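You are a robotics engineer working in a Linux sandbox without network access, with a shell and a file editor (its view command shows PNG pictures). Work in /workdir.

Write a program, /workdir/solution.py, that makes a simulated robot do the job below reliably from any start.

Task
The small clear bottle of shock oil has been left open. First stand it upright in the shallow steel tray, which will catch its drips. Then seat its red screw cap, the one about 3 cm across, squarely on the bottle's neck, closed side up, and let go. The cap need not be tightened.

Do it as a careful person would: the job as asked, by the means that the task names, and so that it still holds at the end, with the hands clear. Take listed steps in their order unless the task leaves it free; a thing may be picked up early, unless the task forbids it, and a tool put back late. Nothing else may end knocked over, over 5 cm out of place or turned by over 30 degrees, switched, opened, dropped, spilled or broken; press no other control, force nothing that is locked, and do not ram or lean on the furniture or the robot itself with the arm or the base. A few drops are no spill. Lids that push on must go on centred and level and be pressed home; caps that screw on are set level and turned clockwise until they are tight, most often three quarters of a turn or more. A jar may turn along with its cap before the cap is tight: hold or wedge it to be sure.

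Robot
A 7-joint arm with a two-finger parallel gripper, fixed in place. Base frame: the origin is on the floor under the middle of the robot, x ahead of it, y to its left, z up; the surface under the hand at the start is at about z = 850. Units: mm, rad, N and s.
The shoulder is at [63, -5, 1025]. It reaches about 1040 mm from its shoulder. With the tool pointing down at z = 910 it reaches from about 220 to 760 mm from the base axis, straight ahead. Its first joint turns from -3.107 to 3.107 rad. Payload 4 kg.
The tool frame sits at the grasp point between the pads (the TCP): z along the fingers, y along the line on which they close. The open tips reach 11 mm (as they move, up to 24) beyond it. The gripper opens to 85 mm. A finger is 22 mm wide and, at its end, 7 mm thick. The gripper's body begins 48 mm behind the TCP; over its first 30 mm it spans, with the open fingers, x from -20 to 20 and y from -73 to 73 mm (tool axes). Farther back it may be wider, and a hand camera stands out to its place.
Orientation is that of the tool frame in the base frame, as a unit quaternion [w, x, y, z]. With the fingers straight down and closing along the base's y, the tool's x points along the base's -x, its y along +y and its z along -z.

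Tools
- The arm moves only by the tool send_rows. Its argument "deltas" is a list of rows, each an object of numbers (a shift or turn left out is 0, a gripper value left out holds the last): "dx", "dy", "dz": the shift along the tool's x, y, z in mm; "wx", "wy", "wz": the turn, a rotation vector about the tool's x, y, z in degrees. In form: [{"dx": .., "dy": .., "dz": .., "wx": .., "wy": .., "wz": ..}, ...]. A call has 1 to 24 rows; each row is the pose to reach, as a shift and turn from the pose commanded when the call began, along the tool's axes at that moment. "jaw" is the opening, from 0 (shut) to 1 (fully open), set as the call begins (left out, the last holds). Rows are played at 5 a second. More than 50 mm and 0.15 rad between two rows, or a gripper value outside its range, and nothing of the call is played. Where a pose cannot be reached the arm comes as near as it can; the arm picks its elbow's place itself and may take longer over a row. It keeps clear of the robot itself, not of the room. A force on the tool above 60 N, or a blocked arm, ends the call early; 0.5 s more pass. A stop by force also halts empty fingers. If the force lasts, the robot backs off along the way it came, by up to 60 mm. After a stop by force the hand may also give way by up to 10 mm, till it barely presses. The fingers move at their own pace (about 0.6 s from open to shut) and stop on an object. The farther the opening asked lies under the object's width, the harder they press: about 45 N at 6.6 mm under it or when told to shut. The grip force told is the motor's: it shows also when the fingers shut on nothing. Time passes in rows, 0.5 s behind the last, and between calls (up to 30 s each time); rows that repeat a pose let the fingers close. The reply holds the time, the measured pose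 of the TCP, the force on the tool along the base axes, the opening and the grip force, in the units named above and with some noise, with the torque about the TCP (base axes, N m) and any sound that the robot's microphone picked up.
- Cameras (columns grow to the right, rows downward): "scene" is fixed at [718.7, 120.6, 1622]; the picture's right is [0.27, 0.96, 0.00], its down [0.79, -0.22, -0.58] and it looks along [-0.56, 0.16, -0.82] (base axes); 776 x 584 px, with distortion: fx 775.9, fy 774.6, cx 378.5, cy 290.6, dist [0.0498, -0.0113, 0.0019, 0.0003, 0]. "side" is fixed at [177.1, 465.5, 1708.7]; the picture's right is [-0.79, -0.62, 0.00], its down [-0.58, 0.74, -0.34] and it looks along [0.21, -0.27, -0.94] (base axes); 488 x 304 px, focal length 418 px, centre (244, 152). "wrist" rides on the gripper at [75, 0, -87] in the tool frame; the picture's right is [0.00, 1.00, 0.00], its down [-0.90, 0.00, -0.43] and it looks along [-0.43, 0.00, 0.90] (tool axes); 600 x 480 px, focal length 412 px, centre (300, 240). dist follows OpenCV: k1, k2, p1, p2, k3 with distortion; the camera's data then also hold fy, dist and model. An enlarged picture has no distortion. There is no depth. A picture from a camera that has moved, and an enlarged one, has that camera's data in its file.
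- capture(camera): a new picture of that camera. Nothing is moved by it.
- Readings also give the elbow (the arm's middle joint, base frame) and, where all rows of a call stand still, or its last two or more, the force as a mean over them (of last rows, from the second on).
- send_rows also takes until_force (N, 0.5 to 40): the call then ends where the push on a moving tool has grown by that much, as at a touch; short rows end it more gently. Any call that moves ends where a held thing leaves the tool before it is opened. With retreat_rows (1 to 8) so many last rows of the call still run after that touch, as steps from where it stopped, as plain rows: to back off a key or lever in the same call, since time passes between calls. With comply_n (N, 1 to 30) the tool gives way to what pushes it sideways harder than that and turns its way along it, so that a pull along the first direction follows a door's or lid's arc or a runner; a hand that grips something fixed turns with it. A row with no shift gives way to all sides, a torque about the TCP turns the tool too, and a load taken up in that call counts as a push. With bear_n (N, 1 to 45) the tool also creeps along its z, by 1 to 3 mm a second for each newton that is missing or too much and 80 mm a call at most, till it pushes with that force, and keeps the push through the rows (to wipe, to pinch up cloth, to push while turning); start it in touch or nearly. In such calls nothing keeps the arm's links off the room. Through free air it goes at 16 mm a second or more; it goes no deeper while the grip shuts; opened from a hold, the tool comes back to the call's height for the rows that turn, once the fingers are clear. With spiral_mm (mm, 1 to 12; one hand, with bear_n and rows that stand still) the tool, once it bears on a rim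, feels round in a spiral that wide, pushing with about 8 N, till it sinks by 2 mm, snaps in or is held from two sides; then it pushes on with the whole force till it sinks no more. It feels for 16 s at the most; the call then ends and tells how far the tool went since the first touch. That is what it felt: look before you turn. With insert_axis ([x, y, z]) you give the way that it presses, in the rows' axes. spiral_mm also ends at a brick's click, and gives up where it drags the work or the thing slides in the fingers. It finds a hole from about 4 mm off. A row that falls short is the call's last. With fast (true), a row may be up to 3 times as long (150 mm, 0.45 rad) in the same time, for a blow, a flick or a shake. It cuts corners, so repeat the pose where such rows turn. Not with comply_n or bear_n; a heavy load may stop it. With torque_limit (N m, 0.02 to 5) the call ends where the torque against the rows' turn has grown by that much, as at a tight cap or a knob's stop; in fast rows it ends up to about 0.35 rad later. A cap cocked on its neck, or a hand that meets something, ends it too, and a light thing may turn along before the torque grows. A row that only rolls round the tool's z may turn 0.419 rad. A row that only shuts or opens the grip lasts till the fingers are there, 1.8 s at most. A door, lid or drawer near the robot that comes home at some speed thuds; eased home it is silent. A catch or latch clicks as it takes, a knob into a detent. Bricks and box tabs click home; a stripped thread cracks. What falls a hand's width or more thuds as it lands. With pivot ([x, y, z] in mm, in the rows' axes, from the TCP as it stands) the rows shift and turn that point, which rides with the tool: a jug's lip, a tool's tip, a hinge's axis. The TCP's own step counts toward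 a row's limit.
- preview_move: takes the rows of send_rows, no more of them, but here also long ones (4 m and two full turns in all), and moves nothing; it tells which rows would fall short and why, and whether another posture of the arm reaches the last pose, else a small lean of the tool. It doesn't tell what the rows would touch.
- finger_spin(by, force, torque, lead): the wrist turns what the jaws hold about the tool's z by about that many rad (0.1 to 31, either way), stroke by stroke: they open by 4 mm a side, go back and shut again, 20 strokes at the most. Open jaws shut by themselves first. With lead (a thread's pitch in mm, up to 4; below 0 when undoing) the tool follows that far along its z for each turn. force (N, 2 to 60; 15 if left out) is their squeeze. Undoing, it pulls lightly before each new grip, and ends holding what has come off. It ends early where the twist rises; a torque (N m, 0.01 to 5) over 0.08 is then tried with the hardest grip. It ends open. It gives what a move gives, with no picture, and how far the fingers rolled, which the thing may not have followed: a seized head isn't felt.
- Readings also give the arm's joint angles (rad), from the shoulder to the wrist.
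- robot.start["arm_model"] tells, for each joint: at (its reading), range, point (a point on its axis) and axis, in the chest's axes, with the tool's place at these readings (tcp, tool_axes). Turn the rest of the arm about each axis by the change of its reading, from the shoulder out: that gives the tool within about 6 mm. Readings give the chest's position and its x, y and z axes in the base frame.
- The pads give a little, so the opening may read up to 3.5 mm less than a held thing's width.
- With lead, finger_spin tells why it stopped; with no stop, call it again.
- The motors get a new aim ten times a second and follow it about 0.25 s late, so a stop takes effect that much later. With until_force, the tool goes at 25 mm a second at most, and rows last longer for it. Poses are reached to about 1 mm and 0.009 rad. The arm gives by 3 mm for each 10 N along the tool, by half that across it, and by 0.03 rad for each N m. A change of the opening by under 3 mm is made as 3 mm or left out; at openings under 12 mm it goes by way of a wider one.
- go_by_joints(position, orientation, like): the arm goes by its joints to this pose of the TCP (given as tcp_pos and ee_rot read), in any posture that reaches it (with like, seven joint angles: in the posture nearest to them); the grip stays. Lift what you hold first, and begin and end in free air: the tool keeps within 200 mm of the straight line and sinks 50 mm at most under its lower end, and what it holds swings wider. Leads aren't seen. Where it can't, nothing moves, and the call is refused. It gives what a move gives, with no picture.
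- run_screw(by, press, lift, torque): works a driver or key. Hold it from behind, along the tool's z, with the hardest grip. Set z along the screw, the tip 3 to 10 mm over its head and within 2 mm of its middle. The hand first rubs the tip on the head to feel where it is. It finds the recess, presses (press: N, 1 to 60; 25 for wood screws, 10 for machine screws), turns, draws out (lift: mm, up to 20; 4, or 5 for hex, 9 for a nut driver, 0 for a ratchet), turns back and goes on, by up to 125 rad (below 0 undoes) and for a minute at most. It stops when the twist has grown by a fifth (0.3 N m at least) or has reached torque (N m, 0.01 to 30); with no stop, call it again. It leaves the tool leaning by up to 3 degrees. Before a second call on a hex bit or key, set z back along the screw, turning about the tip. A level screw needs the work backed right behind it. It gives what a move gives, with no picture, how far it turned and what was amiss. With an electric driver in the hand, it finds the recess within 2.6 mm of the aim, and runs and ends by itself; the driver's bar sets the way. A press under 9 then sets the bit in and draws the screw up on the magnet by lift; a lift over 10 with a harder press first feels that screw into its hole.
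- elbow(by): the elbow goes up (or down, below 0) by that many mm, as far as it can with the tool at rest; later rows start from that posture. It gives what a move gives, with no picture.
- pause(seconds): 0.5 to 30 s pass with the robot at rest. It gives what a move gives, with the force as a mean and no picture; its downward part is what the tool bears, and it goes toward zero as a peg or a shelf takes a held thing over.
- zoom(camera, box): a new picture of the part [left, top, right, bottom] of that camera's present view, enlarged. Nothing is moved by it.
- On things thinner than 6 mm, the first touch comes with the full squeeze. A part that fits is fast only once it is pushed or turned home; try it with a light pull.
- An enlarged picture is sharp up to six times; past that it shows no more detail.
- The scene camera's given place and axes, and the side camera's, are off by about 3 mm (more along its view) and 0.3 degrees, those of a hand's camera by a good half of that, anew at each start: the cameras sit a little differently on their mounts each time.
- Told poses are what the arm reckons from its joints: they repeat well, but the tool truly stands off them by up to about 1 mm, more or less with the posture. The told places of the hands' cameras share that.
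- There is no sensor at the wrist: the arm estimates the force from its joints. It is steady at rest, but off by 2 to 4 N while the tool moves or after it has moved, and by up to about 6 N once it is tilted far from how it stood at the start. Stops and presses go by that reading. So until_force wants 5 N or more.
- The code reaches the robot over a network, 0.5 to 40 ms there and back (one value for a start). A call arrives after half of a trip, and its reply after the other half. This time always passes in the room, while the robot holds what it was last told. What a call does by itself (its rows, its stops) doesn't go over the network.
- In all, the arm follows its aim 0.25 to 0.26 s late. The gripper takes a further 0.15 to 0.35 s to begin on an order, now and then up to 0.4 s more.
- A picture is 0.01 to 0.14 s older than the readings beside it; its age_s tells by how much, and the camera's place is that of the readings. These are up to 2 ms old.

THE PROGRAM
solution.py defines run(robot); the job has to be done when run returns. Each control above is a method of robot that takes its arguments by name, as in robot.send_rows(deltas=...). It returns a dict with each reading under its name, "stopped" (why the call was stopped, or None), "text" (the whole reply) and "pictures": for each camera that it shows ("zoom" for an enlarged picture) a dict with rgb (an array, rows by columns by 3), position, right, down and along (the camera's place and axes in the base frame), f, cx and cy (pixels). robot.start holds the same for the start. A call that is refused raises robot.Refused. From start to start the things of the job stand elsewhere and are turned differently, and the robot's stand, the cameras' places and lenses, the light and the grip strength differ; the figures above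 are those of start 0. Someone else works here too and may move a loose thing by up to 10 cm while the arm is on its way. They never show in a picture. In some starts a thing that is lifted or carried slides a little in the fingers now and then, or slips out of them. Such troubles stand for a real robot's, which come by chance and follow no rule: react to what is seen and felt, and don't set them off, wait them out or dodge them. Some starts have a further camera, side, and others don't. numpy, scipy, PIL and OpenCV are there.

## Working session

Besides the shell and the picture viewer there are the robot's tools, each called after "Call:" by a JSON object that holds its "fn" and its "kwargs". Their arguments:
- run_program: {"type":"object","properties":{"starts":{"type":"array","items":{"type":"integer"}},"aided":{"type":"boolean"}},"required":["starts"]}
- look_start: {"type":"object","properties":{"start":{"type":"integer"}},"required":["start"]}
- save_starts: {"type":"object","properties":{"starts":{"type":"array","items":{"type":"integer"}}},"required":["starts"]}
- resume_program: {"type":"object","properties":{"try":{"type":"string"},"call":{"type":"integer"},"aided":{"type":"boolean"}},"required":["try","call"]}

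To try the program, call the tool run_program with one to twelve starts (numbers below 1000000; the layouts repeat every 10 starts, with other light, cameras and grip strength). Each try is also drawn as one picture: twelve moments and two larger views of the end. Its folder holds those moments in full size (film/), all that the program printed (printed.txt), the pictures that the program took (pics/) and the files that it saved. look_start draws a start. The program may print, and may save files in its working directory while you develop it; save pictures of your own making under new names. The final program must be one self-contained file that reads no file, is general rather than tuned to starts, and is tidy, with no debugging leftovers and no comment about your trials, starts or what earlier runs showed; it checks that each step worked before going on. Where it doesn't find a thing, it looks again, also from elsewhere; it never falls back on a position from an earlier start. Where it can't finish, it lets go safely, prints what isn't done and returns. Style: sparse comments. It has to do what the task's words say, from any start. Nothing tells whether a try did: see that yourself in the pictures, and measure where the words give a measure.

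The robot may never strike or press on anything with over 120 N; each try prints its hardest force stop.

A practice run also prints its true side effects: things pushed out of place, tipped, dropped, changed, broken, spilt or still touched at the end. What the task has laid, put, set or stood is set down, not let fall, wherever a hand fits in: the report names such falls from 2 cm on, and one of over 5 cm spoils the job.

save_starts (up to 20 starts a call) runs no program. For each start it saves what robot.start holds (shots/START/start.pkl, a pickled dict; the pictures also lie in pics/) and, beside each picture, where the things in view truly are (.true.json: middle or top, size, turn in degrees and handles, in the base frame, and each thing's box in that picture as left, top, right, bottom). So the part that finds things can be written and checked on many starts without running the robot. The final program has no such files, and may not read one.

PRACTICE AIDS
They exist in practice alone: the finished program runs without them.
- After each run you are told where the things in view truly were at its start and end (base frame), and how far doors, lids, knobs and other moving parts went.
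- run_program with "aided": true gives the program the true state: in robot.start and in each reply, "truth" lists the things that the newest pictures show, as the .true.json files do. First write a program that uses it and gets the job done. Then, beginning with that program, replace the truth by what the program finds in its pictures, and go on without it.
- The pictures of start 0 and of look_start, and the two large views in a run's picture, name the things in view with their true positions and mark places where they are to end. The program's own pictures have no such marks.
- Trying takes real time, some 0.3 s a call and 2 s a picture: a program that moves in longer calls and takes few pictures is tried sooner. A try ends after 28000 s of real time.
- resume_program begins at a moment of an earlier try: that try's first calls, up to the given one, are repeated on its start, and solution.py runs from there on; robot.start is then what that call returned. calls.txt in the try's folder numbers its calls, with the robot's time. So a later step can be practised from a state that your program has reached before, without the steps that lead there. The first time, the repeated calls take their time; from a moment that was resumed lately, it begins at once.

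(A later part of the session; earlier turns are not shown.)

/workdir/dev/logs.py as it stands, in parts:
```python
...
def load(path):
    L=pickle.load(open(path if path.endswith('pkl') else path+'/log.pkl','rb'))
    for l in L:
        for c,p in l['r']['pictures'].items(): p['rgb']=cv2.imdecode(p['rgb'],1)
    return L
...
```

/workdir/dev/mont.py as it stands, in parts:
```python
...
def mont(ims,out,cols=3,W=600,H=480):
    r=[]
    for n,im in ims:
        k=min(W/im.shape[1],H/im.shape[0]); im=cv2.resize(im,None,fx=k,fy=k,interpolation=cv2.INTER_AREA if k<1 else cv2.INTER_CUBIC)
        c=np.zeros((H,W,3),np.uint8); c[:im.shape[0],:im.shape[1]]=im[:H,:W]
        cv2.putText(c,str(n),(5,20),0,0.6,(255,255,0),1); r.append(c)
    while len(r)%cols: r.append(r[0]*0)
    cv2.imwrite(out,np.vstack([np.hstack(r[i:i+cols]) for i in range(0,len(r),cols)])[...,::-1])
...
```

```bash
cd /workdir; ls; ls dev dev/src runs; cat dev/src/a_head.py; cat dev/src/b_vision.py
```

```text
dev
pics
runs
shots
solution.py
start0
dev:
a.png
aided.py
exp1.py
handview.py
lib0.py
logger.py
logs.py
m_scene0.png
m_scene1.png
m_side0.png
m_side1.png
m_wrist0.png
m_wrist1.png
mont.py
src
summ.py
t_cal.py
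t_cal2.py
t_fit.py
t_seat.py
t_spot.py
t_x.py

dev/src:
a_head.py
b_vision.py

runs:
002_start0
003_start0
004_start0
005_start0
006_start0
007_start0
008_start0
009_start1
009_start2
009_start3
009_start6
010_start10
010_start11
010_start12
010_start13
010_start2
010_start4
010_start5
010_start7
010_start8
010_start9
"""Stand the open shock oil bottle in the steel tray and seat its red cap on the neck."""
from collections import namedtuple

import cv2
import numpy as np
from scipy.optimize import least_squares
from scipy.spatial.transform import Rotation

UP = np.array([0.0, 0.0, 1.0])
BENCH_Z = 850.0

# Outlines as (radius, height above the middle) in mm.
CAP = [(13.85, -7.7), (13.8, 6.6), (13.45, 7.35), (12.7, 7.7)]
COLLAR = [(13.93, -0.55), (13.93, 0.55)]


# ---------------------------------------------------------------- pictures

class View:
    """A picture with its camera; `blind` marks the pixels that show the fingers."""

    def __init__(self, picture, fingers=()):
        self.rgb = picture["rgb"].astype(np.float32)
        self.size = np.array(self.rgb.shape[1::-1])
        self.origin = np.array(picture["position"], float)
        self.axes = np.array([picture[k] for k in ("right", "down", "along")], float)
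        self.focal = np.array([picture["f"], picture.get("fy", picture["f"])])
        self.centre = np.array([picture["cx"], picture["cy"]]) - 0.5
        self.dist = picture.get("dist")
        self.blind = np.zeros(self.rgb.shape[:2], np.uint8)
        for points in fingers:
            self.hide(points)

    def project(self, points):
        local = (np.asarray(points) - self.origin) @ self.axes.T
        depth = np.maximum(local[..., 2], 1e-3)
        x, y = (np.clip(local[..., i] / depth, -20, 20) for i in (0, 1))
        if self.dist is not None:
            k1, k2, p1, p2, k3 = self.dist[:5]
            rr = np.minimum(x * x + y * y, 1.0)
            gain = 1 + rr * (k1 + rr * (k2 + rr * k3))
            x, y = (x * gain + 2 * p1 * x * y + p2 * (rr + 2 * x * x),
                    y * gain + 2 * p2 * x * y + p1 * (rr + 2 * y * y))
        return np.stack([x, y], -1) * self.focal + self.centre

    def scale(self, point):
        """Pixels per mm at a point."""
        return self.focal[0] / max((point - self.origin) @ self.axes[2], 1.0)

    def hide(self, points):
        hull = cv2.convexHull(np.round(self.project(points)).astype(np.int32))
        cv2.fillConvexPoly(self.blind, hull, 1)

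    def sample(self, image, pixels, outside=0):
        maps = np.asarray(pixels, np.float32)
        return cv2.remap(image, maps, None, cv2.INTER_LINEAR, borderValue=outside)

    def sees(self, pixels):
        return self.sample(self.blind, pixels, outside=1) == 0

    def from_above(self, middle, half, step):
        """The picture laid onto the level plane through `middle`: places, colours, validity."""
        ticks = np.arange(-half, half + step / 2, step)
        x, y = np.meshgrid(ticks, ticks)
        places = np.stack([x, y, 0 * x], -1) + middle
        pixels = self.project(places)
        shrink = step * self.scale(middle)
        rgb = cv2.GaussianBlur(self.rgb, (0, 0), 0.4 * shrink) if 1.5 < shrink < 30 else self.rgb
        return places, self.sample(rgb, pixels), self.sees(pixels)


def redness(rgb):
    return 16 * (np.sqrt(rgb[..., 0] + 4) - 1.14 * np.sqrt(rgb[..., 1] + 4))


def blur(image, sigma):
    return cv2.GaussianBlur(image, (0, 0), sigma)


def peaks(places, score, least, apart, count=4):
    found, score = [], score.copy()
    while len(found) < count and score.max() > least:
        at = np.unravel_index(score.argmax(), score.shape)
        found.append((float(score[at]), places[at]))
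        score[np.linalg.norm(places - places[at], axis=-1) < apart] = least
    return found


def around(image, radius, count):
    """The image as read at `count` points on a circle round each pixel."""
    angles = np.arange(count) * 2 * np.pi / count
    return np.array([cv2.warpAffine(image, np.array([[1, 0, -radius * np.cos(a)], [0, 1, -radius * np.sin(a)]]),
                                    image.shape[::-1], borderMode=cv2.BORDER_REPLICATE) for a in angles])


def spot_caps(view, middle, half, step=2.0):
    """Cap-sized patches that are redder than all that surrounds them, best first."""
    places, rgb, valid = view.from_above(middle, half, step)
    red = blur(redness(rgb), 1.5 / step)
    inner = np.concatenate([around(red, 8.5 / step, 8), red[None]])
    inner = (inner.mean(0) + inner.min(0)) / 2
    outer = np.sort(around(red, 23 / step, 16), axis=0)[-3]
    score = (inner - np.maximum(outer, 0)) / (np.maximum(inner, 0) + 40)
    return peaks(places, score * valid, 0.1, 25)


def spot_collars(view, middle, half, step=1.25):
    """Thin red rings of the collar's size, best first."""
    places, rgb, valid = view.from_above(middle, half, step)
    red = blur(redness(rgb), 0.6 / step)
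    ring = around(red, 12.6 / step, 16)
    beside = np.maximum(around(red, 17 / step, 16), around(red, 8 / step, 16))
    contrast = np.clip((ring - np.maximum(beside, 0)) / (np.maximum(ring, 0) + 40), -0.3, 0.4)
    return peaks(places, contrast.mean(0) * valid, 0.06, 25)


def spot_trays(view, middle, half, step=3.0, turn_step=5.0):
    """Grey oblongs of the tray's size on a coloured ground, as (score, middle, heading), best first."""
    places, rgb, valid = view.from_above(middle, half, step)
    red, green, blue = np.moveaxis(rgb + 8, -1, 0)
    colour = np.maximum(np.log(red / green) - 0.1, np.log(blue / red) + 0.1)
    grey = np.clip((0.3 - colour) / 0.1, -1, 1).astype(np.float32) * valid
    ticks = np.arange(-int(92 / step), int(92 / step) + 1) * step
    x, y = np.meshgrid(ticks, ticks)
    headings = np.radians(np.arange(0, 180, turn_step))
    scores = []
    for a in headings:
        out = np.maximum(abs(x * np.cos(a) + y * np.sin(a)) - 65, abs(y * np.cos(a) - x * np.sin(a)) - 42.5)
        floor = np.clip(-out / step + 0.5, 0, 1)
        border = np.clip((10 - out) / step + 0.5, 0, 1) - floor
        kernel = floor / floor.sum() - border / border.sum()
        scores.append(cv2.filter2D(grey, -1, kernel.astype(np.float32) / 2, borderType=cv2.BORDER_CONSTANT))
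    scores = np.array(scores)
    marked = np.dstack([places, headings[scores.argmax(0)]])
    return [(s, p[:3], p[3]) for s, p in peaks(marked, scores.max(0), 0.45, 80)]


Fit = namedtuple("Fit", "centre axis share")


def solid(outline, centre, axis=UP, count=120):
    """Points on the circles of a turned shape."""
    first = np.cross(axis, [0.6, 0.7, 0.39])
    first /= np.linalg.norm(first)
    angles = np.arange(count)[:, None] * 2 * np.pi / count
    circle = np.cos(angles) * first + np.sin(angles) * np.cross(axis, first)
    return np.concatenate([centre + radius * circle + height * axis for radius, height in outline])


def red_edges(view, red, points, reach):
    """Where the red ends, sought within `reach` pixels of the silhouette of `points`."""
    hull = cv2.convexHull(view.project(points).astype(np.float32))[:, 0].astype(float)
    sides = np.roll(hull, -1, 0) - hull
    lengths = np.linalg.norm(sides, axis=1) + 1e-9
    ends = np.cumsum(lengths)
    marks = (np.arange(120) + 0.5) / 120 * ends[-1]
    side = np.searchsorted(ends, marks)
    tangent = sides[side] / lengths[side, None]
    base = hull[side] + tangent * (marks - ends[side] + lengths[side])[:, None]
    normal = tangent[:, ::-1] * [1, -1]
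    normal *= np.sign(((base - hull.mean(0)) * normal).sum(1))[:, None]
    offsets = np.arange(-reach - 2, reach + 2.01, 0.5)
    lines = base[:, None] + normal[:, None] * offsets[:, None]
    profile = view.sample(red, lines)
    drop = profile[:, :-6] - profile[:, 6:]
    best = drop[:, 1:-1].argmax(1) + 1
    before, at, after = (drop[np.arange(len(best)), best + i] for i in (-1, 0, 1))
    shift = np.clip(0.25 * (before - after) / np.minimum(before - 2 * at + after, -1e-6), -0.5, 0.5)
    edge = base + normal * (offsets[best + 3] + shift)[:, None]
    seen = view.sees(lines).all(1)
    return edge[seen], normal[seen], at[seen] > 10


def fit_outline(view, outline, guess, axis=UP, height_spread=50.0, reaches=(4.0, 2.0, 0.8, 0.6)):
    """Lay a shape's silhouette onto the red edges; `share` is the part of it that agrees."""
    red = blur(redness(view.rgb), 1.0)
    scale = view.scale(guess)
    centre = np.array(guess, float)
    for reach in reaches:
        edge, normal, strong = red_edges(view, red, solid(outline, centre, axis), max(reach * scale, 2.0))
        if strong.sum() < 20:
            return Fit(centre, axis, 0.0)

        def misfit(c):
            return ((normal @ view.project(solid(outline, c, axis)).T).max(1) - (normal * edge).sum(1)) / scale

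        centre = least_squares(lambda c: np.append(misfit(c)[strong], 0.3 * (c[2] - guess[2]) / height_spread),
                               centre, loss="cauchy", f_scale=reach / 6, max_nfev=15).x
    return Fit(centre, axis, float(np.mean(strong & (abs(misfit(centre)) < max(0.3, 0.8 / scale)))))


def finger_boxes(tcp, frame, width):
    """Corners of the space that each finger and its links take up."""
    tip = np.interp(width, [0, 28, 50, 85], [24.0, 23.0, 20.5, 11.0]) + 0.8
    boxes = []
    for side in (-1, 1):
        pad = [(x, side * y, z) for x in (-12, 12) for y, z in
               ((width / 2 - 0.3, tip), (width / 2 + 14, tip), (width / 2 - 0.3, -20), (width / 2 + 22, -20))]
        links = [(x, side * y, z) for x in (-20, 20) for y, z in
                 ((width / 2 - 2, -14), (width / 2 + 26, -14), (width / 2 - 8, -50), (78, -50))]
        boxes += [tcp + np.array(part) @ frame.T for part in (pad, links)]
    return boxes
```

```bash
cd /workdir; cat dev/aided.py; cat dev/logger.py; cat dev/logs.py; cat dev/t_fit.py; cat dev/mont.py
```

```text
import numpy as np, cv2
from scipy.spatial.transform import Rotation
def hand_frame(yaw, lean):
    return Rotation.from_euler('ZY', [yaw, -lean], degrees=True).as_matrix() @ np.diag([-1., 1, -1])
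CAM=np.array([75,0,-87.]); AL=np.array([-0.4291,0,0.9032])
class Arm:
    def __init__(s, robot):
        s.robot=robot; s.state=robot.start; s.yaw=0; s.lean=0; s.sync()
    @property
    def pos(s): return np.array(s.state['tcp_pos'],float)
    def sync(s):
        q=s.state['ee_rot']; s.p=s.pos; s.R=Rotation.from_quat([*q[1:],q[0]]).as_matrix()
    def az(s,p): return np.degrees(np.arctan2(p[1],p[0]-60))
    def joints(s,p,yaw,lean):
        q=Rotation.from_matrix(hand_frame(yaw,lean)).as_quat(); az=np.radians(s.az(p))
        s.state=s.robot.go_by_joints(position=[float(v) for v in p],orientation=[float(v) for v in (q[3],*q[:3])],like=[az,0.3,0,1.2,0,1.6,np.pi+np.radians(yaw)-az])
        s.yaw,s.lean=yaw,lean; s.sync()
    def move(s,p,yaw=None,lean=None,step=35,hold=0,**kw):
        yaw=s.yaw if yaw is None else yaw; lean=s.lean if lean is None else lean
        p=np.array(p,float); p0=s.p
        n=int(max(1,np.ceil(np.linalg.norm(p-p0)/step),np.ceil(np.hypot(yaw-s.yaw,lean-s.lean)/7.5)))
        poses=[(p0+(p-p0)*t,hand_frame(s.yaw+(yaw-s.yaw)*t,s.lean+(lean-s.lean)*t)) for t in np.arange(1,n+1)/n]
        poses+=[poses[-1]]*hold
        for i in range(0,len(poses),24):
            ch=poses[i:i+24]
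            rows=[dict(zip(('dx','dy','dz','wx','wy','wz'),map(float,[*(s.R.T@(a-s.p)),*Rotation.from_matrix(s.R.T@b).as_rotvec(degrees=True)]))) for a,b in ch]
            s.state=s.robot.send_rows(deltas=rows,**kw); s.p,s.R=ch[-1]
            err=s.pos-s.p
            if s.state['stopped'] or np.linalg.norm(err)>2.5:
                if 'changed by as much' not in str(s.state['stopped']): print('STOP',s.robot.tag,s.state['stopped'],np.round(err,1))
                s.p=s.pos; break
            s.p=s.p+0.3*err
        s.yaw,s.lean=yaw,lean
    def jaw(s,w,n=2):
        s.state=s.robot.send_rows(deltas=[{'dx':0}]*n,jaw=w/85)
def run(robot):
    a=Arm(robot); T={}
    def upd(r):
        for t in r.get('truth') or []:
            k={'lid':'cap','shock oil bottle':'bot','steel parts tray':'tray'}.get(t['name'])
            if k and 'centre' in t: T[k]=np.array(t['centre'])
    upd(robot.start)
    def snap(tag,P=None,h=60,cam='wrist'):
        robot.tag=tag; r=robot.capture(camera=cam); upd(r)
        if P is not None:
            p=r['pictures'][cam]; d=np.array(P)-p['position']; z=d@p['along']; u=p['cx']+p['f']*d@p['right']/z; v=p['cy']+p['f']*d@p['down']/z
            u=np.clip(u,1.25*h,600-1.25*h); v=np.clip(v,h,480-h)
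            robot.zoom(camera=cam,box=[int(u-1.25*h),int(v-h),int(u+1.25*h),int(v+h)])
    def aim(P,dist,lean=10,turn=-30):
        yaw=a.az(P)+turn; R=hand_frame(yaw,lean); return np.array(P)-R@(AL*dist+CAM),yaw,lean
    def at(P,z,turn=-30,lean=10,along=19,**k):
        yaw=a.az(P)+turn; R=hand_frame(yaw,lean); a.move(np.array([P[0],P[1],z])-R[:,2]*along,yaw,lean,**k)
    mid=(T['cap']+T['bot']+T.get('tray',np.array([450,480,0])))/3; mid[2]=850
    a.move(a.p+[0,0,max(0,1150-a.p[2])])
    a.joints(*aim(mid,480,0)); snap('survey'); snap('scene',cam='scene')
    if 'tray' not in T: a.move(*aim([450,480,850],400)); snap('survey2')
    a.move(*aim(T['tray'],330)); snap('tray')
    a.move(*aim(T['cap'],330)); snap('cap_far',T['cap'])
    ring=lambda: T['bot']+[0,0,38]
    a.move(*aim(ring(),240)); snap('bot_far',ring())
    for i in range(3):
        b=T['bot'].copy(); at(b,990,jaw=50/85,hold=1); snap('bot_hover',ring(),70)
        if np.linalg.norm(T['bot']-b)<2: break
    at(b,950.5,step=10,until_force=8); snap('bot_down')
    a.jaw(18); snap('bot_grip',ring(),80)
    at(b,950.5+32,step=10); snap('bot_lift',ring(),80)
    t=T['tray'].copy(); at((b+t)/2,982.5,step=20); snap('bot_mid'); at(t,982.5,step=20); snap('bot_over',ring(),80)
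    if a.state['gripper_width']<20: print('LOST bottle',T['bot']); a.move(a.p+[0,0,60],jaw=1.0); snap('lost'); return
    t=T['tray'].copy(); at(t,982.5); at(t,940,step=4,until_force=5); snap('bot_set')
    a.jaw(50); at(t,1000,step=10,hold=1); snap('bot_placed',ring(),70)
    for i in range(3):
        c=T['cap'].copy(); at(c,1020,jaw=55/85); snap('cap_high',T['cap'])
        if np.linalg.norm(T['cap']-c)>2: continue
        at(c,895,hold=1,until_force=10); snap('cap_hover',T['cap'],70)
        if np.linalg.norm(T['cap']-c)<2: break
        at(c,1020)
    at(c,858,step=8,until_force=8); snap('cap_down')
    a.jaw(24); snap('cap_grip',T['cap'],80)
    def lost(w,k):
        if a.state['gripper_width']<w:
            for i in range(3): a.state=robot.pause(seconds=0.5); upd(a.state); print('LOST',k,T[k])
            a.move(a.p+[0,0,max(0,1060-a.p[2])],jaw=1.0); snap('lost'); snap('lost',cam='scene')
            a.move(*aim(T[k],240)); snap('lost2',T[k]); return True
    at(c,875,step=10); snap('cap_lift')
    if lost(25.5,'cap'): return
    b=T['bot'].copy(); u=(c-b)[:2]; u/=np.linalg.norm(u); v=b[:2]+u*110
    at(v,875,step=20)
    if lost(25.5,'cap'): return
    at(v,990,step=25); snap('cap_up',T['cap'],80)
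    if lost(25.5,'cap'): return
    b=T['bot'].copy(); at(b,990,step=20,hold=1); snap('seat_high',(T['cap']+ring())/2,100)
    if lost(25.5,'cap'): return
    b=T['bot'].copy(); at(b,976,step=10,hold=1); snap('seat_low',(T['cap']+ring())/2,80)
    at(b,958,step=2,until_force=5); snap('seat',(T['cap']+ring())/2,80)
    if lost(25.5,'cap'): return
    if a.pos[2]>988: at(b,1000,step=5); return
    a.jaw(50); at(b,1000,step=10,hold=1); snap('done',ring()+[0,0,15],70)
    a.move(*aim(ring()+[0,0,15],190,30),hold=1); snap('done_obl',ring()+[0,0,15],60)


class _Logged:
    def __init__(self, robot):
        self._r = robot; self.start = robot.start; self.Refused = robot.Refused; self.log = []; self.tag = ''; self.notes = []
        self._add('start', {}, robot.start)
    def _add(self, name, kw, r):
        r = dict(r)
        if r.get('truth'):
            r['truth'] = [t for t in r['truth'] if t['name'] in ('lid', 'shock oil bottle', 'steel parts tray') and 'centre' in t]
        r['pictures'] = {c: dict(p, rgb=cv2.imencode('.png', p['rgb'], [16, 1])[1]) for c, p in (r.get('pictures') or {}).items()}
        import traceback
        where = [f.name for f in traceback.extract_stack() if 'solution' in f.filename][:-2]
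        self.log.append(dict(call=name, kw=kw, r=r, tag=self.tag, where=where))
    def __getattr__(self, name):
        def call(**kw):
            r = getattr(self._r, name)(**kw); self._add(name, kw, r); return r
        return call


_run = run


def run(robot):
    import pickle
    robot = _Logged(robot)
    try:
        _run(robot)
    finally:
        pickle.dump(robot.log, open('log.pkl', 'wb'))
import pickle,cv2,numpy as np,glob,sys
def load(path):
    L=pickle.load(open(path if path.endswith('pkl') else path+'/log.pkl','rb'))
    for l in L:
        for c,p in l['r']['pictures'].items(): p['rgb']=cv2.imdecode(p['rgb'],1)
    return L
def tru(l):
    return {{'lid':'cap','shock oil bottle':'bot','steel parts tray':'tray'}[t['name']]:t for t in l['r'].get('truth') or []}
if __name__=='__main__':
  for d in sys.argv[1:]:
    L=pickle.load(open(d+'/log.pkl','rb')); print('==',d); prev={}; st=None; ptcp=None
    for l in L:
        r=l['r']
        if 'tcp_pos' in r:
            st=r
            extra=[x for x in r['text'].split('\n') if not x.startswith(('clock','tcp_pos','ee_rot','force','moment','gripper_','joint','elbow','chest','stopped in row','mean force'))]
            if extra: print('   ',l['tag'],extra)
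        if l['call'] in('capture','start'):
            T=tru(l); s=''
            for k,t in T.items():
                c=np.array(t['centre']+[t['tilt']])
                held=(k=='bot' and l['tag'] in('bot_lift','bot_mid','bot_over','bot_set')) or (k=='cap' and l['tag'] in('cap_lift','cap_up','seat_high','seat_low','seat'))
                if held:
                    rel=c[2]-st['tcp_pos'][2]
                    if abs(rel-prev.get(k+'r',rel))>1.4 or c[3]>1: s+=f" SLIDE {k} rel {prev.get(k+'r',0):.1f}->{rel:.1f} {c} w{st['gripper_width']}"
                    prev[k+'r']=rel
                else:
                    if k in prev and np.abs(c-prev[k]).max()>2.5: s+=f" MOVED {k} {prev[k]}->{c}"
                    prev[k+'r']=c[2]-st['tcp_pos'][2]
                prev[k]=c
            if l['tag']=='seat': s+=f" seat: {T['cap']['centre']} {T['bot']['centre']}"
            if s: print('   ',l['tag'],st['clock'],s)
import pickle,json,sys,time,glob
exec(open('dev/src/a_head.py').read()); exec(open('dev/src/b_vision.py').read())
from lib0 import quat2R
from logs import *
def views(d):
    L=load(d); st=None; out={}
    for l in L:
        r=l['r']
        if 'tcp_pos' in r: st=r
        if l['call'] in('zoom','capture'):
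            c=list(r['pictures'])[0]
            if c=='scene': continue
            R=quat2R(st['ee_rot']); v=View(r['pictures'][c],finger_boxes(np.array(st['tcp_pos']),R,st['gripper_width']))
            v.tcp=np.array(st['tcp_pos']); v.R=R; v.T=tru(l); v.st=st
            out[l['tag']+('' if c=='wrist' else '_z')]=v
    return out
def draw(v,outline,fit,col=(0,255,0),im=None):
    im=v.rgb.astype(np.uint8).copy() if im is None else im
    im[v.blind>0]=im[v.blind>0]//2+np.array([0,0,60],np.uint8)
    h=cv2.convexHull((v.project(solid(outline,fit.centre,fit.axis))*16).astype(np.int32))
    for p in h[::3,0]: cv2.circle(im,tuple(int(x) for x in p),8,col,-1,16,4)
    return im
if __name__=='__main__':
  np.set_printoptions(precision=2,suppress=True,linewidth=200,sign=' ')
  for d in sys.argv[1:]:
    V=views(d); o=d[-7:]
    for k,tags,ol,dz in(('bot',('bot_far_z','bot_hover_z'),COLLAR,37.5),('cap',('cap_far_z','cap_high_z','cap_hover_z'),CAP,0)):
        for t in tags:
            v=V[t]; g=np.array(v.T[k]['centre'])+[0,0,dz]; f=fit_outline(v,ol,g+[1,1,0]); e=f.centre-g
            yaw=v.R[:,1]; ex=np.cross(yaw,UP)
            o+=f' |{e@ex:5.2f} {e@yaw:5.2f} {e[2]:5.2f} {f.share:.2f}'
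    print(o)
import pickle,sys,cv2,numpy as np
def mont(ims,out,cols=3,W=600,H=480):
    r=[]
    for n,im in ims:
        k=min(W/im.shape[1],H/im.shape[0]); im=cv2.resize(im,None,fx=k,fy=k,interpolation=cv2.INTER_AREA if k<1 else cv2.INTER_CUBIC)
        c=np.zeros((H,W,3),np.uint8); c[:im.shape[0],:im.shape[1]]=im[:H,:W]
        cv2.putText(c,str(n),(5,20),0,0.6,(255,255,0),1); r.append(c)
    while len(r)%cols: r.append(r[0]*0)
    cv2.imwrite(out,np.vstack([np.hstack(r[i:i+cols]) for i in range(0,len(r),cols)])[...,::-1])
if __name__=='__main__':
    L=pickle.load(open(sys.argv[1],'rb'))
    sel=sys.argv[3:]
    for l in L: print(l['name'],l['pic']['rgb'].shape,l['pic']['f'],end='; ')
    mont([(l['name'],l['pic']['rgb']) for l in L if not sel or l['name'] in sel],sys.argv[2])
```

```bash
cd /workdir; cat dev/t_spot.py; cat dev/t_cal2.py; cat dev/t_seat.py; cat dev/lib0.py; nproc; ls runs/010_start2 runs/010_start2/pics | head -60
```

```text
import pickle,json,sys,time,glob
exec(open('dev/src/a_head.py').read()); exec(open('dev/src/b_vision.py').read())
from lib0 import quat2R
trays={0:(314,399),1:(475,490),2:(363,448),3:(527,470),4:(343,357),5:(379,393),6:(493,508),7:(367,381),8:(336,421),9:(436,520)}
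for s in map(int,sys.argv[1:]):
    d=pickle.load(open(f'shots/{s}/start.pkl','rb'))
    T={t['name']:np.array(t['centre'][:2]) for t in json.load(open(f'shots/{s}/pics/000_scene.true.json'))['things'] if 'centre' in t}
    o=f'{s:2d}'
    for c in ('scene','side'):
        if c not in d['pictures']: continue
        v=View(d['pictures'][c]); t0=time.time()
        for f,z,tr in ((spot_caps,864,T['lid']),(spot_collars,944,T['shock oil bottle']),(spot_trays,870,trays[s%10])):
            r=f(v,np.array([450,250,z]),500)
            good=[x for x in r if np.linalg.norm(x[1][:2]-tr)<20]; bad=[x for x in r if np.linalg.norm(x[1][:2]-tr)>=20]
            o+=' | '+(f'{good[0][0]:.2f} e{np.linalg.norm(good[0][1][:2]-tr):2.0f}' if good else '--------')+' '+(f'({bad[0][0]:.2f})' if bad else '      ')
        o+=f' {time.time()-t0:.1f}s ||'
    print(o)
exec(open('dev/t_fit.py').read().split("if __name__")[0])
np.set_printoptions(precision=2,suppress=True,linewidth=200,sign=' ')
VV=[views(d) for d in sys.argv[1:]]
mk=lambda x:[(x[0]-x[4],-x[1]),(x[0],x[1]-x[2]),(x[0]-0.3*x[3],x[1]-0.3*x[2]),(x[0]-x[3],x[1])]
x0=np.array([13.8,8.1,1,1,0.0])
for it in range(2):
  ol=mk(x0); obs=[]
  for i,V in enumerate(VV):
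    for t in ('cap_high_z','cap_hover_z','cap_grip_z','seat_low_z','done_z','done_obl_z'):
        if t not in V: continue
        v=V[t]; v.blind[:]=0; f=fit_outline(v,ol,np.array(v.T['cap']['centre'])+np.cross(v.R[:,1],UP)*1.5)
        if f.share<0.7: print('skip',i,t,f.share); continue
        e,n,s=red_edges(v,blur(redness(v.rgb),1.0),solid(ol,f.centre),max(2,0.6*v.scale(f.centre)))
        obs.append((i,t,v,f,e[s],n[s]))
  idx={(o[0],o[1]):j for j,o in enumerate(obs)}
  def ties(P):
    r=[]
    for i in range(len(VV)):
        g=lambda t:P[idx[i,t]] if (i,t) in idx else np.full(3,np.nan)
        h=lambda t:VV[i][t].R.T@(g(t)-VV[i][t].tcp) if t in VV[i] else np.full(3,np.nan)
        r.append([(g('cap_high_z')-g('cap_hover_z'))[2],(g('cap_grip_z')-g('cap_hover_z'))[2],(h('seat_low_z')-h('cap_grip_z'))[2]])
    return np.array(r)
  def res(x):
    o=mk(x[:5]); P=x[5:].reshape(-1,3); r=[]
    for j,(i,t,v,f,e,nn) in enumerate(obs): r.append(((nn@v.project(solid(o,P[j])).T).max(1)-(nn*e).sum(1))/v.scale(P[j]))
    r.append(np.nan_to_num(ties(P)).ravel()*0.3)
    return np.concatenate(r)
  N=len(obs); rows=np.concatenate([np.full(len(o[4]),j) for j,o in enumerate(obs)])
  S=np.zeros((len(rows)+3*len(VV),5+3*N),bool); S[:,:5]=1
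  for k in range(3): S[np.arange(len(rows)),5+3*rows+k]=1
  for j,o in enumerate(obs): S[len(rows)+3*o[0]:len(rows)+3*o[0]+3,5+3*j:8+3*j]=1
  s=least_squares(res,np.r_[x0,np.ravel([o[3].centre for o in obs])],loss='soft_l1',f_scale=0.05,max_nfev=40,jac_sparsity=S,x_scale='jac')
  x0=s.x[:5]; print(x0,np.median(abs(s.fun)))
print(ties(np.array([o[3].centre for o in obs])).T)
for t in ('cap_high_z','cap_hover_z','cap_grip_z','seat_low_z','done_z','done_obl_z'): print(t,np.array([o[3].share for o in obs if o[1]==t]))
exec(open('dev/t_fit.py').read().split("if __name__")[0])
from mont import mont
ims=[]
for d in sys.argv[1:]:
    V=views(d); o=d[-7:]
    if 'seat_low_z' not in V or V['seat_z'].st['gripper_width']<25: continue
    vs=V['seat_z']; y=vs.R[:,1]; x=np.cross(y,UP); B=np.array([x,y,UP])
    for t in ('seat_high_z','seat_low_z'):
        v=V[t]; bl=v.blind.copy(); v.blind[:]=0
        c=fit_outline(v,CAP,np.array(v.T['cap']['centre'])+2*x)
        v.blind=bl; v.hide(solid([(r+0.5,h) for r,h in CAP],c.centre))
        r=fit_outline(v,COLLAR,np.array(v.T['bot']['centre'])+[0,0,37.5]+2*x)
        inhand=v.R.T@(c.centre-v.tcp)
        e=B@(vs.tcp+vs.R@inhand-r.centre)
        o+=f' | hand {inhand[0]:5.2f} {inhand[1]:5.2f} {inhand[2]:5.2f} ({c.share:.2f}) off {e[0]:5.2f} {e[1]:5.2f} {e[2]:5.2f} ({r.share:.2f})'
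        if len(ims)<6: ims.append((t,draw(v,COLLAR,r,(0,255,255),draw(v,CAP,c))))
    p=V['bot_placed_z']; r=fit_outline(p,COLLAR,np.array(p.T['bot']['centre'])+[0,0,37.5]+2*x); e=B@(vs.tcp+vs.R@inhand-r.centre)
    o+=f' | placed {e[0]:5.2f} {e[1]:5.2f} {e[2]:5.2f}'
    print(o)
mont(ims,'dev/a.png',3,500,400)
import numpy as np, cv2, pickle
from scipy.spatial.transform import Rotation as Rot
def quat2R(q): return Rot.from_quat([q[1],q[2],q[3],q[0]]).as_matrix()
def down(yaw,pitch=0.0):
    # yaw: direction in which the camera looks
    return (Rot.from_euler('z',yaw,degrees=True)*Rot.from_euler('y',-pitch,degrees=True)).as_matrix()@np.diag([-1.,1,-1])
class A:
    def __init__(s,robot):
        s.r=robot; s.last=robot.start; s.log=[]
    @property
    def p(s): return np.array(s.last['tcp_pos'],float)
    @property
    def R(s): return quat2R(s.last['ee_rot'])
    def rows(s,rows,**k):
        s.last=s.r.send_rows(deltas=rows,**k)
        print('  ',s.last['tcp_pos'],s.last['force'],s.last['moment'],s.last['gripper_width'],s.last['gripper_force'],s.last['stopped'],list(s.last.get('pictures',{})))
        return s.last
    def move(s,p,R=None,step=35,**k):
        for it in range(4):
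            R0=s.R; R1=R0 if R is None else R
            d=R0.T@(np.array(p,float)-s.p); w=Rot.from_matrix(R0.T@R1).as_rotvec()
            n=int(max(1,np.ceil(np.linalg.norm(d)/step),np.ceil(np.linalg.norm(w)/0.13)))
            rows=[]
            for i in range(1,min(n,24)+1):
                a=d*i/n; b=np.degrees(w*i/n)
                rows.append(dict(dx=a[0],dy=a[1],dz=a[2],wx=b[0],wy=b[1],wz=b[2]))
            s.rows(rows,**k)
            if n<=24: break
    def cap(s,name,cam='wrist',box=None):
        r=s.r.capture(camera=cam) if box is None else s.r.zoom(camera=cam,box=[int(b) for b in box])
        pic=r['pictures'][cam if box is None else 'zoom']
        s.log.append(dict(name=name,pic=pic,tcp=s.last['tcp_pos'],rot=s.last['ee_rot'],truth=r.get('truth'),text=r['text']))
        return pic
    def save(s): pickle.dump(s.log,open('log.pkl','wb'))
def proj(pic,P):
    d=np.array(P,float)-pic['position']
    z=d@pic['along']
    return np.array([pic['cx']+pic['f']*(d@pic['right'])/z,pic['cy']+pic['f']*(d@pic['down'])/z])
def aim(target,dist,yaw,pitch=0):
    R=down(yaw,pitch); al=R@np.array([-0.4291,0,0.9032])
    cam=np.array(target,float)-al*dist
    return cam-R@np.array([75,0,-87.]),R
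def truth(robot,name):
    t=robot.start['truth']
    t=t['things'] if isinstance(t,dict) else t
    return [x for x in t if x['name']==name and 'centre' in x][0]
2
runs/010_start2:
calls.txt
film
film.png
log.pkl
pics
printed.txt
solution.py

runs/010_start2/pics:
000_scene.json
000_scene.png
000_side.json
000_side.png
000_wrist.json
000_wrist.png
003_wrist.json
003_wrist.png
004_scene.json
004_scene.png
006_wrist.json
006_wrist.png
008_wrist.json
008_wrist.png
009_zoom.json
009_zoom.png
012_wrist.json
012_wrist.png
013_zoom.json
013_zoom.png
015_wrist.json
015_wrist.png
016_zoom.json
016_zoom.png
018_wrist.json
018_wrist.png
021_wrist.json
021_wrist.png
022_zoom.json
022_zoom.png
024_wrist.json
024_wrist.png
025_zoom.json
025_zoom.png
027_wrist.json
027_wrist.png
030_wrist.json
030_wrist.png
031_zoom.json
031_zoom.png
034_wrist.json
034_wrist.png
038_wrist.json
038_wrist.png
039_zoom.json
039_zoom.png
041_wrist.json
041_wrist.png
042_zoom.json
042_zoom.png
```

View /workdir/dev/m_scene0.png

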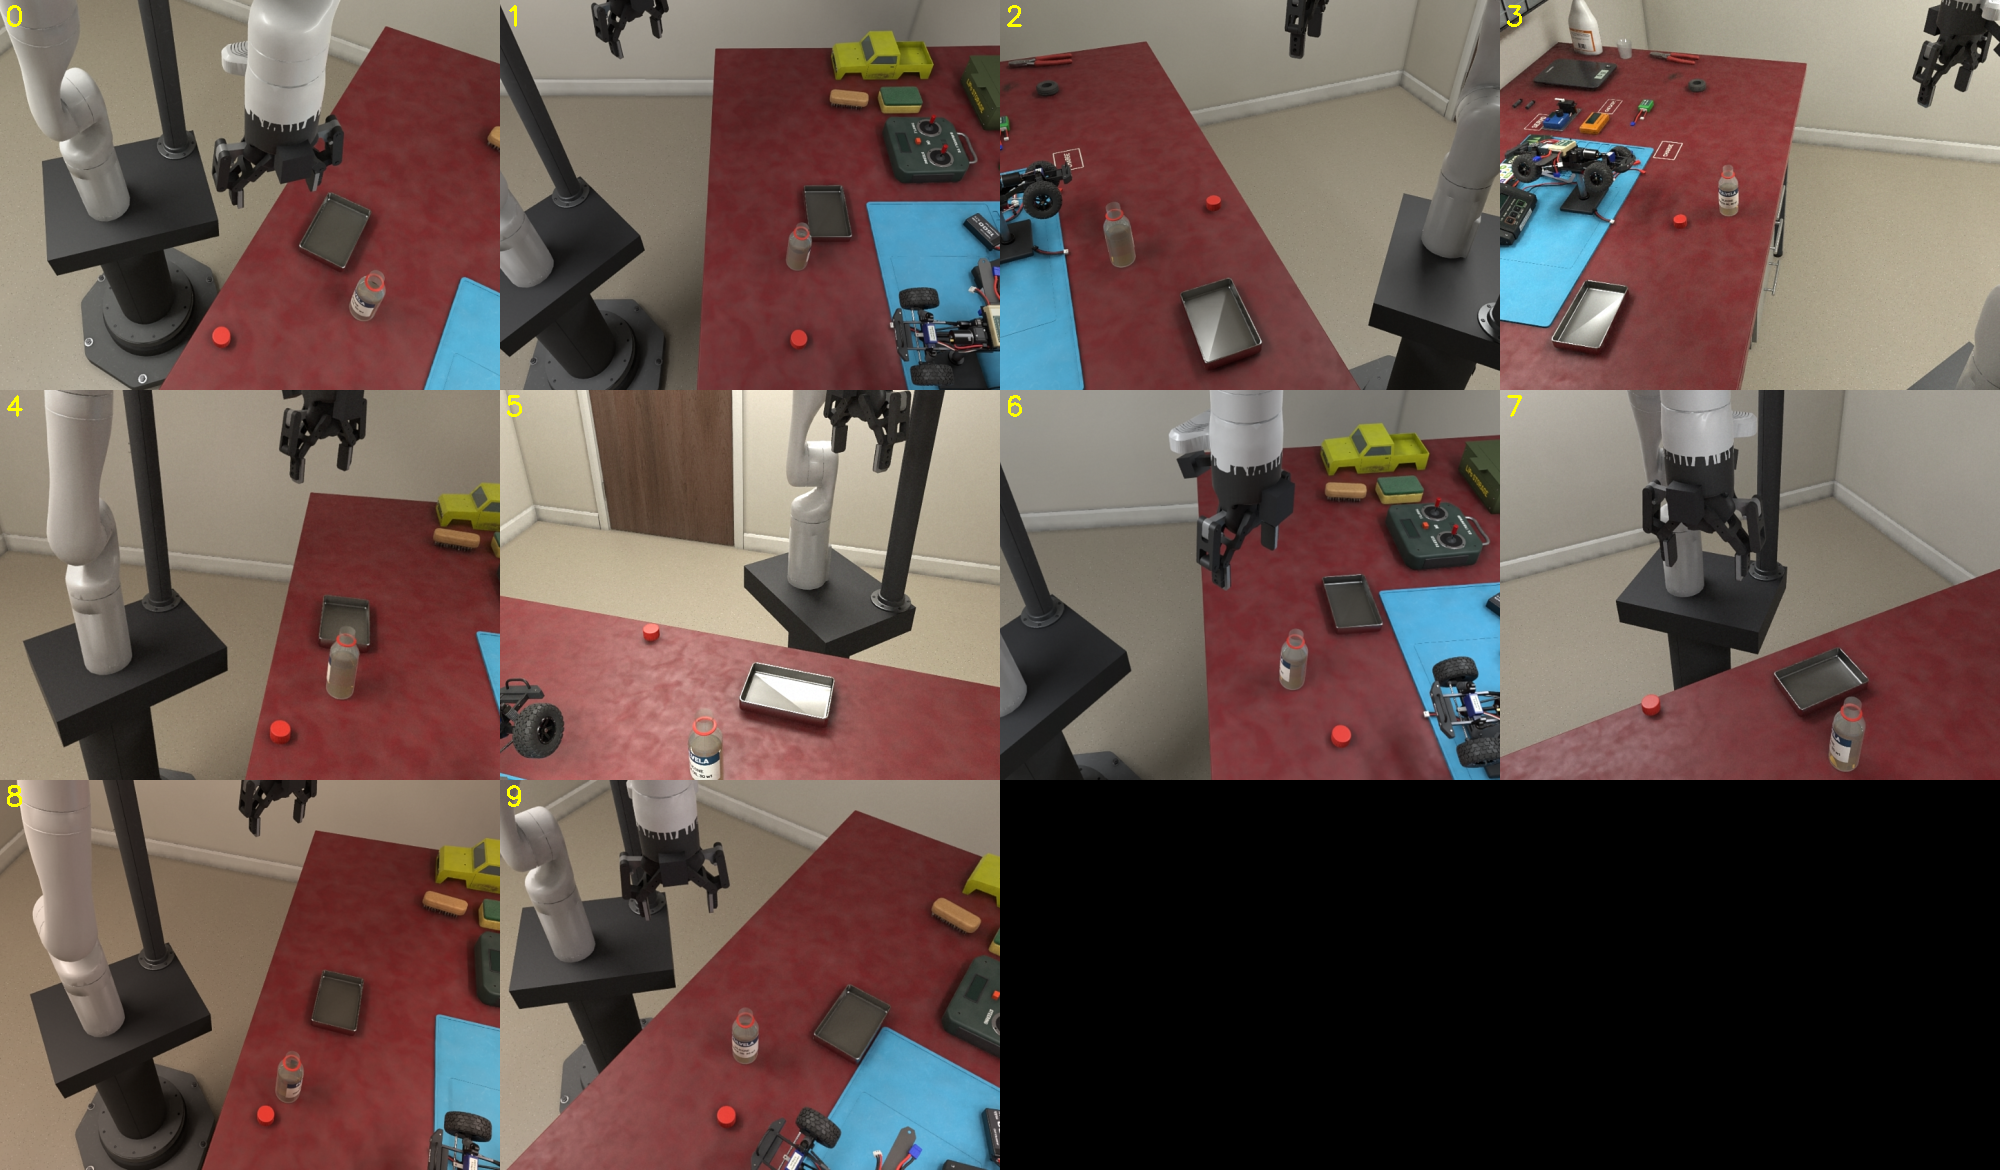

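```bash
cd /workdir; cat > dev/t_m.py <<'E'
import sys
from logs import *
from mont import mont
L=load(sys.argv[1]); ims=[]
sel=sys.argv[2:]
for l in L:
    for c,p in l['r']['pictures'].items():
        n=l['tag']+('_z' if c=='zoom' else '' if c=='wrist' else '_'+c)
        if not sel or n in sel: ims.append((n,p['rgb']))
mont(ims,'dev/a.png',4,450,360)
E
python dev/t_m.py runs/010_start9 survey tray cap_far bot_far bot_hover bot_hover_z bot_grip bot_over bot_placed cap_high cap_hover cap_grip_z seat_low seat_low_z seat_z done_obl_z
```

```text
(no output)
```

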